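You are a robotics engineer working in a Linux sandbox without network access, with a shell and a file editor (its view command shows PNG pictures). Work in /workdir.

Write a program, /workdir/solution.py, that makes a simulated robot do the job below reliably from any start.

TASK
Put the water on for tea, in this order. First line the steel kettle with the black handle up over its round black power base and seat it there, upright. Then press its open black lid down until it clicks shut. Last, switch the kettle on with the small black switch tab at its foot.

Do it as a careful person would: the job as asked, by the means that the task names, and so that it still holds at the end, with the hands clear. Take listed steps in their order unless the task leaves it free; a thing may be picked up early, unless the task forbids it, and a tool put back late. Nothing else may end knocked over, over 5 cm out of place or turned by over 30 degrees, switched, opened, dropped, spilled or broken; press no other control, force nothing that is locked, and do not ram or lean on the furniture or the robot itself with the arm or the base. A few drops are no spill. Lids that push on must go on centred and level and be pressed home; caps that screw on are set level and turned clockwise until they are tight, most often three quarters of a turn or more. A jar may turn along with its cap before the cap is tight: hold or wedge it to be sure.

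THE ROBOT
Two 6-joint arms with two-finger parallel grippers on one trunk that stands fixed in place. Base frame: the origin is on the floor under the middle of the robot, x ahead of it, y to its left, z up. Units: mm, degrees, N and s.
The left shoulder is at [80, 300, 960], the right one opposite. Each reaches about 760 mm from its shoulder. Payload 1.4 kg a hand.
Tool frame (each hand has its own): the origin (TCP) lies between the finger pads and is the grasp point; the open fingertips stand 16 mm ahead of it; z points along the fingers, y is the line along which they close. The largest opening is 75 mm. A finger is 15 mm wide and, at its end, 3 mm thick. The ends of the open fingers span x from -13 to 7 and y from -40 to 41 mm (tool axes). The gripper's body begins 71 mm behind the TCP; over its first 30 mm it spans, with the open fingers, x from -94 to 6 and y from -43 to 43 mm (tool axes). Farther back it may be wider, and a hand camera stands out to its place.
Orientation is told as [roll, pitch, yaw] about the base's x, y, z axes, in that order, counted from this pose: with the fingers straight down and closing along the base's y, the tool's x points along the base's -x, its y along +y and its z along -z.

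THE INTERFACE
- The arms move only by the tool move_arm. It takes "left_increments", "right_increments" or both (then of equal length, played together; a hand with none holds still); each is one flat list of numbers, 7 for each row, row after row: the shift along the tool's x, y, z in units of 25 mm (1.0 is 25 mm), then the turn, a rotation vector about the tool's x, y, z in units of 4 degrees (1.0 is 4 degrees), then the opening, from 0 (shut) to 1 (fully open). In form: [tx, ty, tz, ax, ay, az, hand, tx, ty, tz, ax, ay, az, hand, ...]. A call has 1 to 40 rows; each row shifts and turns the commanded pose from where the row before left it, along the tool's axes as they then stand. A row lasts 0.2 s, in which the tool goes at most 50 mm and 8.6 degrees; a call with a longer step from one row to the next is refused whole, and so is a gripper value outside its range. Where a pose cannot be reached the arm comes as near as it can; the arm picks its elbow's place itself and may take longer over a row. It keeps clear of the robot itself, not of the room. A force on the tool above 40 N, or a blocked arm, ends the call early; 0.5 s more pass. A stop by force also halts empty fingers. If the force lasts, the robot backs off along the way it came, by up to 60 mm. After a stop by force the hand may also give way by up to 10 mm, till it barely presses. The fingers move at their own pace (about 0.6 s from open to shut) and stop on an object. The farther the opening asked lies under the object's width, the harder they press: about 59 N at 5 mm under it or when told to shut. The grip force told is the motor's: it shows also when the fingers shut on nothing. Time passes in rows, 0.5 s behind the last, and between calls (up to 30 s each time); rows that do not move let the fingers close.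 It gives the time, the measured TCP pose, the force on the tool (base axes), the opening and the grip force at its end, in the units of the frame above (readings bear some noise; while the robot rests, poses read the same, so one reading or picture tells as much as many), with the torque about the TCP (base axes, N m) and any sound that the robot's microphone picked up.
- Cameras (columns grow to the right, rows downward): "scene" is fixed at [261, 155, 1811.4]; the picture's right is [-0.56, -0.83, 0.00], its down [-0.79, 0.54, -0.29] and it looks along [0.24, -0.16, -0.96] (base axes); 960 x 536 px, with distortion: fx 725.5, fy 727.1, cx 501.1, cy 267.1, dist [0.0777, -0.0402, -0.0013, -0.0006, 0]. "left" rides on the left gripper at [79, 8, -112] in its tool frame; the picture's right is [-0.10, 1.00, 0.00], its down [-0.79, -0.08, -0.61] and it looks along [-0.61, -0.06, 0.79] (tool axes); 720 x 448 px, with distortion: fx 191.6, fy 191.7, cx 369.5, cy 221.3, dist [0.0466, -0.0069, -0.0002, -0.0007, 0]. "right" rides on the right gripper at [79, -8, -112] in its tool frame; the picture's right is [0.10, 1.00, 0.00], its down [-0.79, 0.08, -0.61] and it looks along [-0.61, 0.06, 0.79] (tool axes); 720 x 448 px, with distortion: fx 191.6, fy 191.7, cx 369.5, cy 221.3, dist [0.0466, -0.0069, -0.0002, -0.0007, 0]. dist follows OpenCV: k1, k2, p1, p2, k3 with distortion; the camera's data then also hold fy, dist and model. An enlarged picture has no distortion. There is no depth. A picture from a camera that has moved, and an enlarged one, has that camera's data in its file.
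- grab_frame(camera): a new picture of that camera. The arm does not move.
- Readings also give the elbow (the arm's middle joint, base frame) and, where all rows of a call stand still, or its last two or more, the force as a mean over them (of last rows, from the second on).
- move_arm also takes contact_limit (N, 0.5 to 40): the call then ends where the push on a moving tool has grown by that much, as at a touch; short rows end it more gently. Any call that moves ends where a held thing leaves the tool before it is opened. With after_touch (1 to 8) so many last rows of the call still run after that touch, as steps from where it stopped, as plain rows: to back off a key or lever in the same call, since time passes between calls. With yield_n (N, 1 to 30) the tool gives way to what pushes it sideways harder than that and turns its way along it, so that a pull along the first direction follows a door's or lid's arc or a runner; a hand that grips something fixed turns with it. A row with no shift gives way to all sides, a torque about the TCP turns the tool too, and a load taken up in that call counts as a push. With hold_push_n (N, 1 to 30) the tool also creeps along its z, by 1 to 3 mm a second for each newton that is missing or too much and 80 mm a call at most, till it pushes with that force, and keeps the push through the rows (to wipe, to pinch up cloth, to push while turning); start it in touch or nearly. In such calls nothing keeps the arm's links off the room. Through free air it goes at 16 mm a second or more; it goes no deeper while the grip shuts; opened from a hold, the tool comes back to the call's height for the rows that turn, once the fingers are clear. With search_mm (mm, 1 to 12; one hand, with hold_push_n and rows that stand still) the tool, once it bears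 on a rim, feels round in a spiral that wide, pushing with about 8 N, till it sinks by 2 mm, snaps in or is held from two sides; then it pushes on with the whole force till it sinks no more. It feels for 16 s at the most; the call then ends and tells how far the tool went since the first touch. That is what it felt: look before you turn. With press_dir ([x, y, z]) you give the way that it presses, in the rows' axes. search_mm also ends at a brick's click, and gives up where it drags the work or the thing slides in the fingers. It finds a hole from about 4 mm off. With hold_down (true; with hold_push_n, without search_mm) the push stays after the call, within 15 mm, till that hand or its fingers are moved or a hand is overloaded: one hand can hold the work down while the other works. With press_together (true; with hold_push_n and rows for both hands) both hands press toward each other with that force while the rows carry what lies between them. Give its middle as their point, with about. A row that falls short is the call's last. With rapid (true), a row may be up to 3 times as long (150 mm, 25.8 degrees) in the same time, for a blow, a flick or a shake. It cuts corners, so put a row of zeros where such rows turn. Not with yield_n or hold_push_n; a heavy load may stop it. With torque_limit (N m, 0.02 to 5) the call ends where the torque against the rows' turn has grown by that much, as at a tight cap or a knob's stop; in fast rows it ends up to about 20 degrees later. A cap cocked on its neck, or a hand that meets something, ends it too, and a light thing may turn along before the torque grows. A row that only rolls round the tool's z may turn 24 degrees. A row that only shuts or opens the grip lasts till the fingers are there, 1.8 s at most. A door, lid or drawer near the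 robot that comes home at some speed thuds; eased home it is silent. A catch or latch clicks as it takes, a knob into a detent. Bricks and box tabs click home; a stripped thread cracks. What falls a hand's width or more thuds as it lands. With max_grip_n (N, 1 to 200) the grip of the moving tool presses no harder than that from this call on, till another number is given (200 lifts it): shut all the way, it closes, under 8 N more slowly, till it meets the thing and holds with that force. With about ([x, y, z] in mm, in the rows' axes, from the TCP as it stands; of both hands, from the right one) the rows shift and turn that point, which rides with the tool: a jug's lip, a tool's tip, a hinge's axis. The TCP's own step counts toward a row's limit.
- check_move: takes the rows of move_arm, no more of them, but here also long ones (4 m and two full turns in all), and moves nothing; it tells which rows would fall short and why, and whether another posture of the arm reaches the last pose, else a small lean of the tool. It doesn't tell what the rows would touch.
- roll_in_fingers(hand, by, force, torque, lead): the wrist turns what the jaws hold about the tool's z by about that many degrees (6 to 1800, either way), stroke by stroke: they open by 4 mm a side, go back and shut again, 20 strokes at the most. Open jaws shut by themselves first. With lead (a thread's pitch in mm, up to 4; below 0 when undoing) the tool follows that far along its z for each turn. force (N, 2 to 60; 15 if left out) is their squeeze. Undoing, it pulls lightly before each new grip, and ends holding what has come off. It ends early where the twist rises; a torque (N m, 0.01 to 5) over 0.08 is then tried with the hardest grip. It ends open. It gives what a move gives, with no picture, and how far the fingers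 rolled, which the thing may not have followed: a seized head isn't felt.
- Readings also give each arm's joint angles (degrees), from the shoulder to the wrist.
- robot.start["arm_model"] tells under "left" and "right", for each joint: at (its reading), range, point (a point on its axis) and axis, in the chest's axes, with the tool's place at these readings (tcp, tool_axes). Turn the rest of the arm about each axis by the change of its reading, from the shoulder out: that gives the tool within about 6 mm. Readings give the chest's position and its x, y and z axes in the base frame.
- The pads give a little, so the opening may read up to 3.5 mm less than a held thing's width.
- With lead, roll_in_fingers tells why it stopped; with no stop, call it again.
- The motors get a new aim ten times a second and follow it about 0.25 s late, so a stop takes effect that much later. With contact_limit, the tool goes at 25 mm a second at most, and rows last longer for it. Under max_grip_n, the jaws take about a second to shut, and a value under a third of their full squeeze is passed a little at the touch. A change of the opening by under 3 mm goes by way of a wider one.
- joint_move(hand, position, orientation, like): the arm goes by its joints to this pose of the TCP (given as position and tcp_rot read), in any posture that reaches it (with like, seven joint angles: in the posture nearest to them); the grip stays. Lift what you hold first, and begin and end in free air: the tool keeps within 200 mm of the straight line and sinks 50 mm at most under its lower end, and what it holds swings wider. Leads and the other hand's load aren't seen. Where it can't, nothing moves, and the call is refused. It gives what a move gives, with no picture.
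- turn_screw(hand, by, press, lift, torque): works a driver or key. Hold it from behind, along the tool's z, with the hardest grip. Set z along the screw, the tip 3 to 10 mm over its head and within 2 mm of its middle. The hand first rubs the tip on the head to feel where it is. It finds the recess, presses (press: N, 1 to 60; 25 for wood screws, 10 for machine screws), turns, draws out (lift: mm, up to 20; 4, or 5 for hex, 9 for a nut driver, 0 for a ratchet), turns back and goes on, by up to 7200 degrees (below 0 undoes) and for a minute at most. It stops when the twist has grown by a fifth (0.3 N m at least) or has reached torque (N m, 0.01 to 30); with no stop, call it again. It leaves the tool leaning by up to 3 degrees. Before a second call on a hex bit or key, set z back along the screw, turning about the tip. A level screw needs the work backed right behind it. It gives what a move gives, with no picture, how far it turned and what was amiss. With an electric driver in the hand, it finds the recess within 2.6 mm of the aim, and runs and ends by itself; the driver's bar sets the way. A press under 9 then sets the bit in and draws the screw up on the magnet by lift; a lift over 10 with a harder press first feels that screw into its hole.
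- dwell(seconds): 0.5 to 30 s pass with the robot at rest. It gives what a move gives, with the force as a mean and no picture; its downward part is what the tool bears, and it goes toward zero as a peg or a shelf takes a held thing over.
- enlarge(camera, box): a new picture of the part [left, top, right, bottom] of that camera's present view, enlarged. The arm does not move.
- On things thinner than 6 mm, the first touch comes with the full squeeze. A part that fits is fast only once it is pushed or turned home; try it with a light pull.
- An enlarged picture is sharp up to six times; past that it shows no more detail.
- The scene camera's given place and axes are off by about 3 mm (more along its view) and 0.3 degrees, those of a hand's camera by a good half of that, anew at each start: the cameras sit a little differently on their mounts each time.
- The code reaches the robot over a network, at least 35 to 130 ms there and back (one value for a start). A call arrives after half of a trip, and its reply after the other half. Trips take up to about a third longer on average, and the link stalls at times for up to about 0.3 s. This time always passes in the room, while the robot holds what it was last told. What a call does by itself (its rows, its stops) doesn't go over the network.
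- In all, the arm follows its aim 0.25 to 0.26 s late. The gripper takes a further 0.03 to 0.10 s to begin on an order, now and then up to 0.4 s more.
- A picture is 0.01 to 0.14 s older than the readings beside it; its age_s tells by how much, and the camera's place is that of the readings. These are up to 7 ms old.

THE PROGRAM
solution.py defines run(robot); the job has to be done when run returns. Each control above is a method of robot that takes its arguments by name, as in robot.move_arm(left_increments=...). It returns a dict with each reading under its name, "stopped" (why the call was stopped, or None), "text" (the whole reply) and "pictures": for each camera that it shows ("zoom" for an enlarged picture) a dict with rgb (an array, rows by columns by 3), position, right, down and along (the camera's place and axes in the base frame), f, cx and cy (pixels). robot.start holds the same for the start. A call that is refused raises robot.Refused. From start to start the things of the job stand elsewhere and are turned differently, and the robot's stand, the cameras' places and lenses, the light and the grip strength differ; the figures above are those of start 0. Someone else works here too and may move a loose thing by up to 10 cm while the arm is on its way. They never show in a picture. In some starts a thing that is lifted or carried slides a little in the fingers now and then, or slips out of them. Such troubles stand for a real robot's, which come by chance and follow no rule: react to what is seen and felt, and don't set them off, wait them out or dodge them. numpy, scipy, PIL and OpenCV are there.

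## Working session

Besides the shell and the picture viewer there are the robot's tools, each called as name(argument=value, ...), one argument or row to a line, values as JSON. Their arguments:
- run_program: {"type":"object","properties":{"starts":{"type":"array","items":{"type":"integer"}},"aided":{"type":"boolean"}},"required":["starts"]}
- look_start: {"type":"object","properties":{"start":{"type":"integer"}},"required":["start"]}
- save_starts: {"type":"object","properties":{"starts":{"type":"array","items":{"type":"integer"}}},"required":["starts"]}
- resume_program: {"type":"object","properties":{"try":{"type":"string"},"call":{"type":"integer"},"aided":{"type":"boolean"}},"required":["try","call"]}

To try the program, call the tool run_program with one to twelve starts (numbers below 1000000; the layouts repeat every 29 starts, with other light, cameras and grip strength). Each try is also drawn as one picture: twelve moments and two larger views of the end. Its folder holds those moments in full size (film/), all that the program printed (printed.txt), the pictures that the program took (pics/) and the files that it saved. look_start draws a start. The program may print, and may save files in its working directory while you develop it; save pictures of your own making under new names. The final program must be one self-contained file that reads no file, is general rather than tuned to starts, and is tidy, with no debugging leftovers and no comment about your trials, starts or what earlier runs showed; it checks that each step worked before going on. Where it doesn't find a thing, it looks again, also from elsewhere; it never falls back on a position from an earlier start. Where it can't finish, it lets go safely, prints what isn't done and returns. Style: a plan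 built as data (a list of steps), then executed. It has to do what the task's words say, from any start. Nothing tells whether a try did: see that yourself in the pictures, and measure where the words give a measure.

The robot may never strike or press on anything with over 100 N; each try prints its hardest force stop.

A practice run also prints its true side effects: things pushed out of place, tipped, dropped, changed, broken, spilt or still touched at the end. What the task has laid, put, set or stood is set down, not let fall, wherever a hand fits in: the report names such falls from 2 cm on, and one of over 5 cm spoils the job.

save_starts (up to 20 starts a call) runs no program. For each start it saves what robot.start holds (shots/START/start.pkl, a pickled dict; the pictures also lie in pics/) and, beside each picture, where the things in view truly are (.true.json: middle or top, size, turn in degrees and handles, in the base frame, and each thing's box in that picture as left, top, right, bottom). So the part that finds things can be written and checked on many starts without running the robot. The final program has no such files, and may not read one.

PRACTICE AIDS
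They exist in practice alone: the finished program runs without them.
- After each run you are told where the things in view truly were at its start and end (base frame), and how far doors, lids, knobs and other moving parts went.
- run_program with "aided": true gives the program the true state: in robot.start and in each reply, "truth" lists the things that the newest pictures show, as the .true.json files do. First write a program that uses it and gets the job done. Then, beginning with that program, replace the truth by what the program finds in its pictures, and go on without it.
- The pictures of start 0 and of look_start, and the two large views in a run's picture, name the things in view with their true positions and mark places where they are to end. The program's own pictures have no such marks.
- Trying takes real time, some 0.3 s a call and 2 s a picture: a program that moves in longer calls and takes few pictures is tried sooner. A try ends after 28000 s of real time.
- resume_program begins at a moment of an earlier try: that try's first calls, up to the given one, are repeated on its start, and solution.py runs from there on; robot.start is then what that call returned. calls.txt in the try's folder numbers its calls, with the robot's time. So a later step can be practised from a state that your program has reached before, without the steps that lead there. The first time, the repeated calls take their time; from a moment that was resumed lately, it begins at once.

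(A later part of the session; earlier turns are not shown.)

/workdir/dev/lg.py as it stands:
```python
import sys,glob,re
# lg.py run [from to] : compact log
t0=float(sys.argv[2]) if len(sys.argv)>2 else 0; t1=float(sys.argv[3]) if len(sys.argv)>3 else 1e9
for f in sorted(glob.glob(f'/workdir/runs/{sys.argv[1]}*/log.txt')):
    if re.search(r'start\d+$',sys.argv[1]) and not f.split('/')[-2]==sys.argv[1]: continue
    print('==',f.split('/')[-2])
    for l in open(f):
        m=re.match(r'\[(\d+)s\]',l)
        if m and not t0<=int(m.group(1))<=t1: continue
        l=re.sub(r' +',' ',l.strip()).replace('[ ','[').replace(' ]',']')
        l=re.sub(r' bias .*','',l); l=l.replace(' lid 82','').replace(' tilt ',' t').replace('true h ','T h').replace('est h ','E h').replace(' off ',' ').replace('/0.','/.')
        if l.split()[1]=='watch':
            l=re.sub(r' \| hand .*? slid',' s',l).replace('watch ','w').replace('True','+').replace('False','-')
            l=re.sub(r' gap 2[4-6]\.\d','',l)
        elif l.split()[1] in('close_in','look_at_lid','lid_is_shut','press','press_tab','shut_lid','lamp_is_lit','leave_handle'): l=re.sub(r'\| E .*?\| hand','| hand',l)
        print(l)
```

```bash
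cd /workdir; wc -l dev/prog.py; cat dev/prog.py | sed -n 1,520p
```

```text
1085 dev/prog.py
"""Put the water on: seat the kettle on its base, press its lid shut, switch it on.

Lengths are in mm, angles in degrees, forces in N; poses are 4 x 4 matrices. Kettle and base
are found by fitting their outlines to the pictures. The left arm does all the work, guided
by its own camera wherever it is close to something.
"""
from collections import namedtuple
from contextlib import suppress
from functools import partial

import cv2
import numpy as np
from scipy.interpolate import splev, splprep
from scipy.spatial.distance import cdist
from scipy.spatial.transform import Rotation

X, Y, Z = np.eye(3)
FINGERS_DOWN = np.diag([-1., 1, -1])
FAST, SLOW, GENTLE = 150., 60., 25.


class Trouble(Exception):
    """Something did not go as the step needs it."""


class Stopped(Trouble):
    """The arm has met something that does not give way."""


# ---------------------------------------------------------------------------- geometry

def unit(v):
    return v / np.maximum(np.linalg.norm(v, axis=-1, keepdims=True), 1e-9)


def dot(a, b):
    return np.sum(a * b, -1)


def ring(angles):
    a = np.radians(angles)
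    return np.stack([np.cos(a), np.sin(a), 0 * a], -1)


def heading(v):
    return np.degrees(np.arctan2(v[1], v[0]))


def turn(vector):
    T = np.eye(4)
    T[:3, :3] = cv2.Rodrigues(np.radians(vector))[0]
    return T


def shift(vector):
    T = np.eye(4)
    T[:3, 3] = vector
    return T


def turn_about(point, vector):
    return shift(point) @ turn(vector) @ shift(-point)


def inverse(T):
    return np.linalg.inv(T)


def apply(T, points):
    return np.asarray(points, float) @ T[:3, :3].T + T[:3, 3]


def difference(A, B):
    """The shift and the turn that lead from pose A to pose B, in their common frame."""
    spin = Rotation.from_matrix(B[:3, :3] @ A[:3, :3].T).as_rotvec(degrees=True)
    return np.r_[B[:3, 3] - A[:3, 3], spin]


def moved(T, change):
    return shift(change[:3]) @ turn_about(T[:3, 3], change[3:]) @ T


def apart(A, B):
    """Distance and angle between two poses."""
    return np.linalg.norm(difference(A, B).reshape(2, 3), axis=1)


def path(A, B, step, angle):
    """Poses that lead from A to B in equal steps of at most that length and angle."""
    count = max(1, int(np.ceil(max(apart(A, B) / [step, angle]))))
    return [moved(A, difference(A, B) * (i + 1) / count) for i in range(count)]


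def upright(position, yaw=0.):
    return shift(position) @ turn(yaw * Z)


def tilt(T):
    return np.degrees(np.arccos(min(T[2, 2], 1.)))


def pointing(towards, dip, roll):
    """A tool that points towards a heading, so far under the level, rolled about itself."""
    return turn(towards * Z) @ turn((dip + 90.) * Y) @ turn(roll * Z)


# ---------------------------------------------------------------------------- shapes
# The kettle's frame lies under the middle of its foot, with x towards the handle.

COUNTER_HEIGHT = 760.
BASE_RADIUS, BASE_HEIGHT, SEAT_HEIGHT = 90.3, 23., 16.5
KETTLE_WEIGHT, KETTLE_MIDDLE = 11., np.array([5., 0, 80])
BODY_HEIGHTS, BODY_RADII = (22, 80, 135, 190), (78.3, 73.4, 67.4, 61.7)
BAND_HEIGHT, MOUTH_HEIGHT, MOUTH_RADIUS, SPOUT_LENGTH = 16.3, 195.7, 55.6, 20.
GAUGE_SIDES = (-112., -92.)
HANDLE_KNOTS = ((60, 178.6), (85, 180.7), (107.2, 177.8), (119.5, 160), (123.6, 120),
                (126, 80), (120.3, 54.6), (100, 42.7), (76, 36.2))
HANDLE_RADIUS, GRIP_POINT = 11.1, np.array([97., 0, 180])
HINGE, LID_OPEN, LID_MIDDLE, LID_RADIUS, LID_LENGTH = np.array([61.6, 0, 199]), 82., 62.4, 58.2, 105.
KNOB = np.array([77., 0, 24])
TAB = turn(-60. * Z) @ shift([112., 0, 26])
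TAB_SIZE = np.array([28., 25, 5])
FINGERTIP = 16 * Z


def body_radius(height):
    return np.interp(height, BODY_HEIGHTS, BODY_RADII)


def handle_line(count):
    """Points and tangents along the middle of the handle."""
    curve = splprep(np.transpose(HANDLE_KNOTS), s=0)[0]
    along = np.linspace(0, 1, count)
    (x, z), (dx, dz) = splev(along, curve), splev(along, curve, der=1)
    return np.stack([x, 0 * x, z], -1), unit(np.stack([dx, 0 * x, dz], -1))


HANDLE, HANDLE_TANGENTS = handle_line(40)


def lid_frame(angle):
    """At the hinge; x runs along the lid and z out of its top."""
    return shift(HINGE) @ turn(angle * Y) @ turn(180. * Z)


def lowest_edge(kettle):
    """The point of the foot's rim, in the kettle's frame, that is lowest at this pose."""
    return BODY_RADII[0] * unit(-kettle[2, :3] * [1, 1, 0])


def box(low, high):
    return np.stack(np.meshgrid(*zip(low, high)), -1).reshape(-1, 3).astype(float)


def rod(start, end, radius):
    return np.vstack([box(p - radius, p + radius) for p in (start, end)])


def kettle_parts(lid):
    """Convex parts of the kettle."""
    around = ring(np.arange(0, 360, 15))
    return [np.vstack([around * BODY_RADII[0], around * BODY_RADII[-1] + MOUTH_HEIGHT * Z]),
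            apply(lid_frame(lid), around * LID_RADIUS + LID_MIDDLE * X),
            apply(TAB, box([-35, -13, -6], [14, 13, 0])),
            *(rod(a, b, HANDLE_RADIUS) for a, b in zip(HANDLE[::3], HANDLE[3::3]))]


def hand_parts(gap):
    """Convex parts of a hand in its tool frame."""
    finger = np.array([(4, 0, 17), (-9, 0, 17), (4, 3, 17), (-9, 3, 17), (8, 0, -52),
                       (8, 25, -44), (-60, 0, -45), (-60, 25, -44)]) + gap / 2 * Y
    slide = box([-94, -10, -66], [8, gap / 2 + 24, -46])
    return [finger, finger * [1, -1, 1], slide, slide * [1, -1, 1],
            box([-94, -44, -90], [8, 44, -58]), box([-80, -34, -130], [-10, 34, -80])]


CAMERA_STALK = rod(np.array([-10., 0, -120]), np.array([84., 0, -112]), 14)


STEEL, BLACK, GLOSSY = range(3)


def edges(points, along, outward, surface, keep=True):
    """Rows of an outline: a point, the edge's direction, its outer side, the surface inside."""
    rows = np.column_stack([*np.broadcast_arrays(points, along, outward), np.full(len(points), surface)])
    return rows[np.broadcast_to(keep, len(rows))]


def body_edges(eye):
    heights = np.linspace(26, 176, 16)
    radii, slope = body_radius(heights), -.1
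    cosine = (radii + slope * (eye[2] - heights)) / np.hypot(*eye[:2])
    rows = []
    for side in (1, -1):
        out = ring(heading(eye) + side * np.degrees(np.arccos(np.clip(cosine, -1, 1))))
        plain = (abs(cosine) < .85) & ((heights < 150) | (out[:, 0] > -.8))
        rows.append(edges(out * radii[:, None] + np.outer(heights, Z), Z + slope * out, out, STEEL, plain))

    angles = np.arange(2.5, 360, 5)
    out = ring(angles)
    band = out * BODY_RADII[0] + BAND_HEIGHT * Z
    sight = unit(eye - band)
    facing = dot(sight, out - slope * Z)
    rows.append(edges(band, ring(angles + 90), out * sight[:, 2:] - np.outer(facing, Z), STEEL, facing > .04))

    spout = SPOUT_LENGTH * np.exp(-((angles - 180) / 17.3) ** 2)
    mouth = out * (MOUTH_RADIUS + spout)[:, None] + MOUTH_HEIGHT * Z
    along = unit(np.roll(mouth, -1, 0) - np.roll(mouth, 1, 0))
    rows.append(edges(mouth, along, np.cross(along, Z), BLACK, unit(eye - MOUTH_HEIGHT * Z)[2] > .6))

    heights = np.linspace(40, 130, 8)
    for angle, side in zip(GAUGE_SIDES, (-90, 90)):
        out = ring(angle)
        gauge = np.outer(body_radius(heights), out) + np.outer(heights, Z)
        rows.append(edges(gauge, Z + slope * out, ring(angle + side), BLACK, dot(unit(eye - gauge), out - slope * Z) > .25))
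    return np.vstack(rows)


def handle_and_tab_edges(eye):
    sight = unit(eye - HANDLE)
    across = unit(np.cross(HANDLE_TANGENTS, sight))
    rows = []
    for out in (across, -across):
        points = HANDLE + HANDLE_RADIUS * out
        free = np.hypot(points[:, 0], points[:, 1]) > body_radius(points[:, 2]) + 4
        rows.append(edges(points, HANDLE_TANGENTS, out, BLACK, free & (abs(dot(HANDLE_TANGENTS, sight)) < .96)))
    for out, along in ((X, Y), (Y, X), (-Y, X)):
        points = (out + np.outer(np.linspace(-.65, .65, 4), along)) * TAB_SIZE / 2
        if dot(apply(inverse(TAB), eye) - points[0], out) > 0:
            points -= TAB_SIZE * Z
        rows.append(edges(apply(TAB, points), TAB[:3, :3] @ along, TAB[:3, :3] @ out, BLACK))
    return np.vstack(rows)


def lid_edges(eye, angle):
    lid = lid_frame(angle)
    eye = apply(inverse(lid), eye)
    angles = np.arange(0, 360, 10)
    out = ring(angles)
    points = out * LID_RADIUS + LID_MIDDLE * X
    sight = unit(eye - points)
    points[:, 2] = np.where((dot(sight, out) > 0) == (eye[2] > 0), -1.6, 2.)
    rim = edges(points, ring(angles + 90), out, BLACK,
                (points[:, 0] > 6) & (points[:, 0] < LID_LENGTH - 3) & (abs(sight[:, 2]) > .4))
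    points = np.outer(np.linspace(-24, 24, 6), Y) + [LID_LENGTH, 0, 2]
    rows = np.vstack([rim, edges(points, Y, X, BLACK, unit(eye - points)[:, 2] > .4)])
    return np.hstack([apply(lid, rows[:, :3]), rows[:, 3:6] @ lid[:3, :3].T, rows[:, 6:9] @ lid[:3, :3].T, rows[:, 9:]])


def behind_body(points, eye, lid):
    """Which of the points the kettle's body hides from the eye, or its lid if an angle is given."""
    ray = points[:, None] + unit(eye - points)[:, None] * np.arange(8, 260, 9)[:, None]
    hit = (np.hypot(ray[..., 0], ray[..., 1]) < body_radius(ray[..., 2]) - 1.5) & (abs(ray[..., 2] - 96.5) < 96.5)
    if lid is not None:
        ray = apply(inverse(lid_frame(lid)), ray)
        hit |= (np.hypot(ray[..., 0] - LID_MIDDLE, ray[..., 1]) < LID_RADIUS + 4) & (abs(ray[..., 2] - 3.5) < 12.5)
    return hit.any(1)


def behind_balls(points, eye, centres, radius, nearest):
    offsets = centres - points[:, None]
    depth = dot(offsets, unit(eye - points)[:, None])
    return ((depth > nearest) & (dot(offsets, offsets) - depth ** 2 < radius ** 2)).any(1)


def kettle_outline(eye, lid):
    """The edges that show from an eye given in the kettle's frame."""
    body, fittings, cover = body_edges(eye), handle_and_tab_edges(eye), lid_edges(eye, lid)
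    balls = np.vstack([HANDLE, apply(TAB, np.outer([-28, -14, 0], X) - 4 * Z)])
    return np.vstack([
        body[~behind_body(body[:, :3], eye, lid) & ~behind_balls(body[:, :3], eye, balls, 16, -5)],
        fittings[~behind_body(fittings[:, :3], eye, lid) & ~behind_balls(fittings[:, :3], eye, HANDLE, 10, 6)],
        cover[~behind_body(cover[:, :3], eye, None) & ~behind_balls(cover[:, :3], eye, balls, 16, -5)]])


def base_outline(eye):
    """The base's lower edge on the near side and its upper edge on the far side."""
    angles = np.arange(0, 360, 4)
    out = ring(angles)
    far = dot(eye - BASE_RADIUS * out, out) < 0
    return edges(BASE_RADIUS * out + np.outer(np.where(far, BASE_HEIGHT, 2.), Z), ring(angles + 90), out, GLOSSY)


# ---------------------------------------------------------------------------- pictures

class Fit(namedtuple('Fit', 'pose count share')):
    """A pose, how many points of the outline lie on edges there, and what share of those in view."""

    def merit(self):
        return self.count * self.share


class View:
    """A picture with its camera, and a mask of what hides things in it."""

    def __init__(self, picture):
        u, _, v = np.linalg.svd(np.transpose([picture['right'], picture['down'], picture['along']]))
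        self.axes, self.eye = u @ v, np.array(picture['position'], float)
        self.focal = np.array([picture['f'], picture.get('fy', picture['f'])])
        self.centre = np.array([picture['cx'], picture['cy']])
        self.distortion = picture.get('dist', np.zeros(5))
        self.rgb = np.asarray(picture['rgb'], np.float32)
        low, high = self.rgb.min(2), self.rgb.max(2)
        self.layers = cv2.GaussianBlur(np.dstack([low, high, 1.4 * high - low]), (0, 0), .8)
        self.darkness = .6 * np.median(high)
        self.free = np.zeros(low.shape, np.uint8)
        self.free[3:-3, 3:-3] = 1

    def pixels(self, points):
        p = (points - self.eye) @ self.axes
        depth = np.maximum(p[..., 2], 1.)
        x, y = p[..., 0] / depth, p[..., 1] / depth
        k1, k2, p1, p2, k3 = self.distortion
        r = np.minimum(x * x + y * y, 6.)
        gain = 1 + r * (k1 + r * (k2 + r * k3))
        bent = [x * gain + 2 * p1 * x * y + p2 * (r + 2 * x * x), y * gain + p1 * (r + 2 * y * y) + 2 * p2 * x * y]
        return np.stack(bent, -1) * self.focal + self.centre

    def scale(self, point):
        """Pixels to a mm at that point."""
        return self.focal[0] / max((point - self.eye) @ self.axes[:, 2], 50.)

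    def hide(self, parts, margin):
        """Masks convex parts, widened by a margin in mm."""
        for points in parts:
            hull = cv2.convexHull(np.clip(self.pixels(points), -3000, 3000).astype(np.int32))
            cv2.fillConvexPoly(self.free, hull, 0)
            cv2.polylines(self.free, [hull], True, 0, 1 + int(2 * margin * self.scale(points.mean(0))))

    @staticmethod
    def sample(layer, pixels):
        if not pixels.size:
            return np.zeros(pixels.shape[:2] + layer.shape[2:])
        return cv2.remap(layer, pixels.astype(np.float32), None, cv2.INTER_LINEAR)

    def shade(self, pixels, surface):
        """Steel is told by its paleness, black by its darkness, glossy black also by its lack of colour."""
        return np.choose(surface.astype(int), np.moveaxis(self.sample(self.layers, pixels), -1, 0))

    def scores(self, outline, pose, offsets, width):
        """How well the outline's contrasts show, with the thing shifted by each of the offsets."""
        rows = outline(apply(inverse(pose), self.eye))
        points, surface = apply(pose, rows[:, :3]), rows[:, 9]
        across = unit(np.cross(rows[:, 3:6] @ pose[:3, :3].T, self.eye - points))
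        across *= width * np.sign(dot(across, rows[:, 6:9] @ pose[:3, :3].T))[:, None]
        inner, outer = (self.pixels(p + offsets[:, None]) for p in (points - across, points + across))
        shown = self.sample(self.free, inner) * self.sample(self.free, outer)
        inner, outer = self.shade(inner, surface), self.shade(outer, surface)
        contrast = np.where(surface == STEEL, inner - outer, outer - inner) / (inner + outer + 30)
        return np.sum(np.clip(contrast, -.2, .35) * shown, 1) / max(len(rows), 1)

    def best_edges(self, pixels, normals, surface, reach):
        """For each point, the offset along its normal to the likeliest edge, and that edge's contrast."""
        steps = np.arange(-reach - 2, reach + 2.1, .5)
        profile = self.shade(pixels[:, None] + normals[:, None] * steps[:, None], surface[:, None])
        rise = (profile[:, 6:] - profile[:, :-6]) * np.where(surface == STEEL, -1, 1)[:, None]
        contrast, steps = rise / ((profile[:, 6:] + profile[:, :-6]) / 2 + 25), steps[3:-3]
        peak = (rise[:, 1:-1] >= rise[:, 2:]) & (rise[:, 1:-1] > rise[:, :-2])
        merit = peak * np.clip(contrast[:, 1:-1], 0, .6) * np.exp(-.5 * (steps[1:-1] / (.8 * reach)) ** 2)
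        row, best = np.arange(len(pixels)), merit.argmax(1) + 1
        before, at, after = (rise[row, best + i] for i in (-1, 0, 1))
        offsets = steps[best] + .25 * np.clip((before - after) / np.minimum(before - 2 * at + after, -1e-6), -1, 1)
        shown = self.sample(self.free, (pixels + normals * offsets[:, None])[None])[0]
        return offsets, contrast[row, best] * (merit.max(1) > 0) * shown

    def fit(self, outline, pose, prior, spread, reaches=(10, 8, 6, 4, 3, 3)):
        """Draws the outline onto the picture's edges; spread tells how far to trust the prior pose."""
        trust = np.asarray(spread, float) ** -2
        for reach in reaches:
            rows = outline(apply(inverse(pose), self.eye))
            rows = rows[self.sample(self.free, self.pixels(apply(pose, rows[:, :3]))[None])[0] > 0]
            if len(rows) < 8:
                return Fit(pose, 0, 0.)
            points = apply(pose, rows[:, :3])
            pixels = self.pixels(points)
            along, outward = (self.pixels(points + rows[:, i:i + 3] @ pose[:3, :3].T) - pixels for i in (3, 6))
            normals = unit(along[:, ::-1] * [1, -1])
            normals *= np.where(dot(normals, outward) < 0, -1, 1)[:, None]
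            offsets, contrast = self.best_edges(pixels, normals, rows[:, 9], reach)

            motions = [X, Y, Z] + [np.cross(np.radians(axis), points - pose[:3, 3]) for axis in (X, Y, Z)]
            slopes = np.stack([dot(self.pixels(points + .1 * m) - pixels, normals) / .1 for m in motions], 1)
            worth = np.clip((contrast - .08) / .3, 0, 1) / max(reach / 3, 1) ** 2
            change = np.zeros(6)
            for width in np.maximum(reach / np.array([1, 2, 4, 4]), .8):
                weights = worth / (1 + ((offsets - slopes @ change) / width) ** 2) ** 2
                change = np.linalg.solve(slopes.T @ (slopes * weights[:, None]) + np.diag(trust),
                                         slopes.T @ (weights * offsets) + trust * difference(pose, prior))
            pose = moved(pose, change)
        matched = (contrast > .12) & (abs(offsets - slopes @ change) < 1.5)
        lightest = self.sample(self.layers[..., 1], pixels[:, None] + normals[:, None] * np.c_[-2:3]).max(1)
        black_on_black = (rows[:, 9] == BLACK) & (lightest < self.darkness) & ~matched
        return Fit(pose, int(matched.sum()), matched.sum() / max(np.sum(~black_on_black), 1))

    def search(self, outline, poses, offsets, width, spread, tries):
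        """Fits the outline from the first pose, and from the most promising of all poses and offsets."""
        starts = []
        for pose in poses:
            scores = self.scores(outline, pose, offsets, width)
            starts.append((scores.max(), shift(offsets[scores.argmax()]) @ pose))
        starts.sort(key=lambda start: -start[0])
        fits = [self.fit(outline, pose, pose, spread) for _, pose in [(0, poses[0])] + starts[:tries]]
        return max(fits, key=Fit.merit)


def lattice(extent, step):
    """Offsets that fill a box of these half sizes."""
    axes = [step * np.arange(-(e // step), e // step + 1) for e in extent]
    return np.stack(np.meshgrid(*axes), -1).reshape(-1, 3).astype(float)


# ---------------------------------------------------------------------------- the arms

class Linkage:
    """The kinematics of one arm."""

    def __init__(self, start, hand):
        model, chest = start['arm_model'][hand], shift(start['chest position'])
        chest[:3, :3] = np.transpose(start['chest axes'])
        self.used = np.ptp(model['range'], axis=1) > 0
        self.rest, limits, points, axes = (np.array(model[k])[self.used] for k in ('at', 'range', 'point', 'axis'))
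        self.low, self.high = limits.T
        self.points, self.axes = apply(chest, points), unit(axes @ chest[:3, :3].T)
        self.tool = chest @ shift(model['tcp'])
        self.tool[:3, :3] = Rotation.from_matrix(chest[:3, :3] @ np.transpose(model['tool_axes'])).as_matrix()

    def chain(self, joints):
        """The tool's pose, and a point and the direction of each joint's axis."""
        T, points, axes = np.eye(4), [], []
        for point, axis, angle in zip(self.points, self.axes, joints - self.rest):
            points.append(apply(T, point))
            axes.append(T[:3, :3] @ axis)
            T = T @ turn_about(point, axis * angle)
        return T @ self.tool, np.array(points), np.array(axes)

    def solve(self, pose, joints):
        """The joint angles that come nearest to a pose from the given ones, and what they miss it by."""
        lever = 200.
        for _ in range(60):
            tool, points, axes = self.chain(joints)
            miss = difference(tool, pose) * np.repeat([1, np.radians(lever)], 3)
            if np.linalg.norm(miss) < .05:
                break
            slopes = np.vstack([np.cross(axes, tool[:3, 3] - points).T, lever * axes.T])
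            step = np.degrees(np.linalg.solve(slopes.T @ slopes + 100 * np.eye(6), slopes.T @ miss))
            joints = np.clip(joints + step * min(1, 20 / abs(step).max()), self.low, self.high)
        return joints, np.linalg.norm(miss)

    def links(self, joints):
        """Convex parts around the arm from its shoulder to its wrist."""
        points = self.chain(joints)[1]
        return [rod(points[i], points[i + 1], radius) for i, radius in ((1, 50), (2, 42), (3, 36), (4, 36))]


class Arm:
    """Drives an arm so that the sag and the friction of its soft joints are made up for."""

    STIFFNESS = np.radians([80e3, 80e3, 80e3, 10e3, 10e3, 10e3])
    FRICTION = np.array([.15, .62, .42, .3, .2, .25])
    LOAD_FRICTION = np.array([.08, .08, .08, .01, .01, .01])
    UNLOADED = (np.zeros(3), np.zeros(3))

    def __init__(self, robot, hand):
        self.robot, self.hand, self.linkage = robot, hand, Linkage(robot.start, hand)
        self.clicks, self.opening, self.load, self.bias = 0, 1., self.UNLOADED, np.zeros(6)
        self.read(robot.start)
        self.command = self.pose

    def read(self, reply):
        self.gap = reply[self.hand + '_finger_gap']
        self.pose = shift(reply[self.hand + '_position'])
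        self.pose[:3, :3] = Rotation.from_euler('xyz', reply[self.hand + '_tcp_rot'], True).as_matrix() @ FINGERS_DOWN
        angles = np.array(reply[self.hand + '_joint angles'])[self.linkage.used]
        self.joints = self.linkage.solve(self.pose, angles)[0]
        self.clicks += any(line.startswith('heard') and 'click' in line for line in reply['text'].splitlines())

    def parts(self, joints=None, tool=None):
        """Convex parts of arm and hand, as they stand or at other joint angles."""
        joints = self.joints if joints is None else joints
        tool = self.linkage.chain(joints)[0] if tool is None else tool
        return self.linkage.links(joints) + [apply(tool, part) for part in hand_parts(self.gap) + [CAMERA_STALK]]

    def sag(self, joints, load):
        """How far the command must lead each joint to bear a load: a force, and its point in the tool."""
        tool, points, axes = self.linkage.chain(joints)
        return -np.cross(axes, apply(tool, load[1]) - points) @ load[0] / self.STIFFNESS

    def leeway(self, pose, load=UNLOADED):
        """The least room that any joint has left at this pose; below zero where it is out of reach."""
        joints, miss = min((self.linkage.solve(pose, seed) for seed in (self.joints, self.linkage.rest)),
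                           key=lambda solution: round(solution[1]))
        both = np.array([joints, joints + self.sag(joints, load)])
        return min((both - self.linkage.low).min(), (self.linkage.high - both).min()) if miss < 1 else -miss

    def finish(self, reply):
        self.read(reply)
        if reply['stopped']:
            self.command = self.pose
            raise Stopped(reply['stopped'])

    def send_rows(self, rows):
        for first in range(0, len(rows), 40):
            increments = [float(x) for row in rows[first:first + 40] for x in (*row, self.opening)]
            self.finish(self.robot.move_arm(**{self.hand + '_increments': increments}))

    def send_line(self, command, speed):
        poses = [self.command] + path(self.command, command, min(speed * .2, 45), min(speed * .05, 8))
        self.command = command
        self.send_rows([difference(np.eye(4), inverse(a) @ b) / np.repeat([25, 4], 3) for a, b in zip(poses, poses[1:])])

    def send_joints(self, command, joints):
        like = np.zeros(len(self.linkage.used))
        like[self.linkage.used] = joints
        angles = Rotation.from_matrix(command[:3, :3] @ FINGERS_DOWN).as_euler('xyz', True)
        try:
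            reply = self.robot.joint_move(hand=self.hand, position=command[:3, 3].tolist(),
                                          orientation=angles.tolist(), like=like.tolist())
        except self.robot.Refused:
            self.send_line(command, SLOW)
        else:
```

```bash
cd /workdir; python3 dev/lg.py 035_start41 30 130; cat runs/035_start41/printed.txt | head -50
```

```text
== 035_start41
[31s] close_in K103/.94 K102/.94 | T h-0 t0.2 [-192.7 -159.1] | hand [135.6 -37.8 189.2]
[33s] close_in K103/.97 | T h-0 t0.2 [-192.7 -159.1] | hand [110.6 -13.8 183.9]
[36s] close_in K96/.97 | T h-0 t0.1 [-192.7 -160.2] | hand [98. 0.5 179.9]
[38s] take_handle K99/.96 | T h-0 t0.2 [-193.9 -160.3] | E h-0 t0.1/.0 [-192.6 -160.9] | hand [93.7 -3. 177.8] slid [-1.2 1.4 -1.5] gap 26.0 F 53.1
[41s] lift_kettle | T h17 t13.8 [-222.7 -178.2] | E h46 t3.3/.0 [-177.5 -159.9] | hand [88.8 1.8 220.5] slid [-1.2 1.4 -1.5] gap 38.1 F 6.0
[41s] carry_kettle TROUBLE the kettle has slid in the fingers K58/.64 K81/.89 K97/.89 | T h22 t13.7 [-221.2 -179.3] | E h22 t13.8/.0 [-222.2 -180.9] | hand [97.3 -3. 177.2] slid [1. 15.4 -1.5] gap 38.1 F 6.0
[41s] wK85/.91 K99/.88 | T h22 t13.7 [-221.2 -179.3] | E h21 t13.8/.0 [-222.1 -181.] s [1.5 17.2 -1.1] gap 38.1 F 6.0
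[44s] wK85/.93 K102/.91 | T h33 t13.8 [-221.5 -179.4] | E h33 t13.8/.0 [-222.1 -181.3] s [1.5 17. -1.6] gap 27.7 F 53.3
[46s] wK87/.95 K99/.93 | T h41 t14.8 [-198.8 -168.] | E h40 t15.0/.0 [-199.2 -170.4] s [1.7 16.8 -1.7] gap 27.8 F 52.8
[47s] wK88/.96 K98/.92 | T h38 t16.6 [-187.1 -160.6] | E h37 t16.6/.0 [-187.7 -162.] s [1.5 16.7 -1.6] gap 27.8 F 53.2
[61s] set_down | T h-0 t0.2 [-205. -169.4] | E h15 t3.6/.0 [-180.4 -160.3] | hand [97. -0. 180.]
[65s] leave_handle K20/.26 K84/.94 | T h-0 t0.2 [-205. -169.4] | hand [164.7 -63.6 197.7]
[65s] put_down | T h-0 t0.2 [-205. -169.4] | E h15 t3.6/.0 [-180.4 -160.3] | hand [164.7 -63.6 197.7]
[67s] let_go | T h-0 t0.2 [-205. -169.4] | E h15 t3.6/.0 [-180.4 -160.3] | hand [164.4 -63.5 197.4]
[67s] survey K185/1.00 b80/.89 | T h-0 t0.2 [-205. -169.4] | E h-0 t0.1/.0 [-204.8 -170.6] | hand [164.4 -63.5 197.4]
[67s] is_seated False | T h-0 t0.2 [-205. -169.4] | E h-0 t0.1/.0 [-204.8 -170.6] | hand [161.6 -62.2 207.6]
[68s] survey K185/1.00 b78/.87 | T h-0 t0.2 [-205. -169.4] | E h-0 t0.1/.0 [-204.7 -170.6] | hand [161.6 -62.2 207.6]
[72s] survey K193/1.00 b82/.91 | T h-0 t0.2 [-205. -169.4] | E h-1 t0.1/.0 [-204.8 -170.6] | hand [154.5 -117.5 396.7]
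[74s] approach | T h-0 t0.2 [-205. -169.4] | E h-1 t0.1/.0 [-204.8 -170.6] | hand [164.6 -65.4 197.5] grasp [0] q [62. 9. 149. -49. 145. 94.]
[79s] close_in K103/.93 K99/.93 | T h-0 t0.2 [-205. -169.4] | hand [134.1 -38.3 187.7]
[80s] close_in K101/.97 | T h-0 t0.2 [-205. -169.4] | hand [111.6 -14.8 184.8]
[83s] close_in K97/.97 | T h-0 t0.2 [-205. -169.4] | hand [96.7 -0.3 178.9]
[85s] take_handle K100/.95 | T h0 t0.2 [-205.7 -169.8] | E h-1 t0.1/.0 [-204.8 -170.6] | hand [93. -3.2 178.1] slid [-0.9 1. -1.] gap 26.1 F 53.0
[88s] lift_kettle | T h16 t1.3 [-208.8 -171.7] | E h23 t0.3/.0 [-203.5 -169.1] | hand [92.9 -2. 201.5] slid [-0.9 1. -1.] gap 25.7 F 52.7
[88s] w+ K101/.95 K105/.97 b63/.70 | T h16 t1.3 [-208.7 -171.7] | E h15 t1.0/.0 [-208.4 -171.2] s [-1.6 2.2 -1.1] F 52.7
[90s] w+ K98/.94 K108/.97 b72/.80 | T h43 t0.7 [-206.5 -175.3] | E h43 t0.6/.0 [-206.5 -175.3] s [-1.6 2.2 -1.1] F 53.0
[92s] w+ K98/.93 K104/.99 b78/.87 | T h40 t0.6 [-179.8 -152.5] | E h40 t0.3/.0 [-179.8 -152.4] s [-1.6 2.2 -1.] F 53.3
[94s] w+ K99/.94 K103/1.00 b72/.80 | T h34 t0.8 [-156.9 -130.8] | E h35 t0.6/.0 [-156.9 -130.3] s [-1.5 2.2 -1.2] F 53.0
[95s] w+ K95/.91 K100/1.00 b49/.69 | T h37 t0.4 [-130.6 -110.1] | E h38 t0.3/.0 [-131.1 -110.2] s [-1.6 2.3 -1.] F 53.3
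[97s] w+ K95/.91 K95/.99 b43/.73 | T h40 t0.5 [-102.7 -89.] | E h41 t0.3/.0 [-103.9 -89.4] s [-1.5 2.2 -1.] F 53.6
[98s] w+ K98/.92 K92/1.00 b37/.76 | T h38 t0.6 [-76.8 -66.6] | E h38 t0.5/.0 [-77.3 -67.] s [-1.6 2.2 -1.1] F 52.8
[100s] w+ K95/.91 K85/.99 b33/.80 | T h37 t0.2 [-50.2 -45.2] | E h38 t0.2/.0 [-50.4 -45.4] s [-1.6 2.4 -1.1] F 53.2
[102s] w+ K97/.94 K92/.97 B20/1.00 | T h39 t0.5 [-23.9 -22.1] | E h41 t0.6/.1 [-26.7 -26.] s [-1.6 2.4 -1.] F 52.9
[103s] w+ K97/.95 K99/.93 B23/.82 | T h34 t0.6 [-12.5 -11.5] | E h33 t0.5/.2 [-12.3 -11.7] s [-1.5 2.4 -1.] F 53.3
[105s] w+ K97/.96 K112/.94 B36/.90 | T h38 t0.8 [-0.9 -1.1] | E h40 t0.5/.2 [-0.1 -0.9] s [-1.5 2.3 -1.] F 53.0
[107s] w+ K96/.95 K102/.93 B38/.90 | T h21 t0.9 [-2.3 1.3] | E h21 t0.8/.2 [-2.3 1.6] s [-1.6 2.4 -1.] F 52.7
[108s] w+ K94/.95 K110/.94 B39/.93 | T h22 t0.8 [-1.9 -0.2] | E h22 t0.7/.2 [-2.3 0.6] s [-1.7 2.4 -1.1] F 52.7
[108s] carry_kettle | T h22 t0.8 [-1.9 -0.2] | E h22 t0.7/.2 [-2.3 0.6] | hand [93.5 -3.1 178.1] slid [-1.7 2.4 -1.1] gap 25.7 F 52.7
[116s] set_down | T h16 t0.2 [0.7 -0.1] | E h7 t1.2/.2 [-4.3 1.3] | hand [93.5 -3.1 178.1]
[119s] leave_handle K92/.95 | T h16 t0.2 [0.7 -0.1] | hand [164.5 -65.1 196.4]
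[119s] is_seated True K102/.97 K120/.92 B44/1.00 | T h16 t0.2 [0.7 -0.1] | E h17 t0.0/.4 [0.1 1.1] | hand [164.4 -66.2 197.2]
[129s] close_in K126/1.00 K126/1.00 | T h16 t0.2 [0.7 -0.1] | hand [129.8 -5.9 284.]
While trying to seat the kettle on its base: the kettle has slid in the fingers.
The kettle is on its base, shut and switched on.
```

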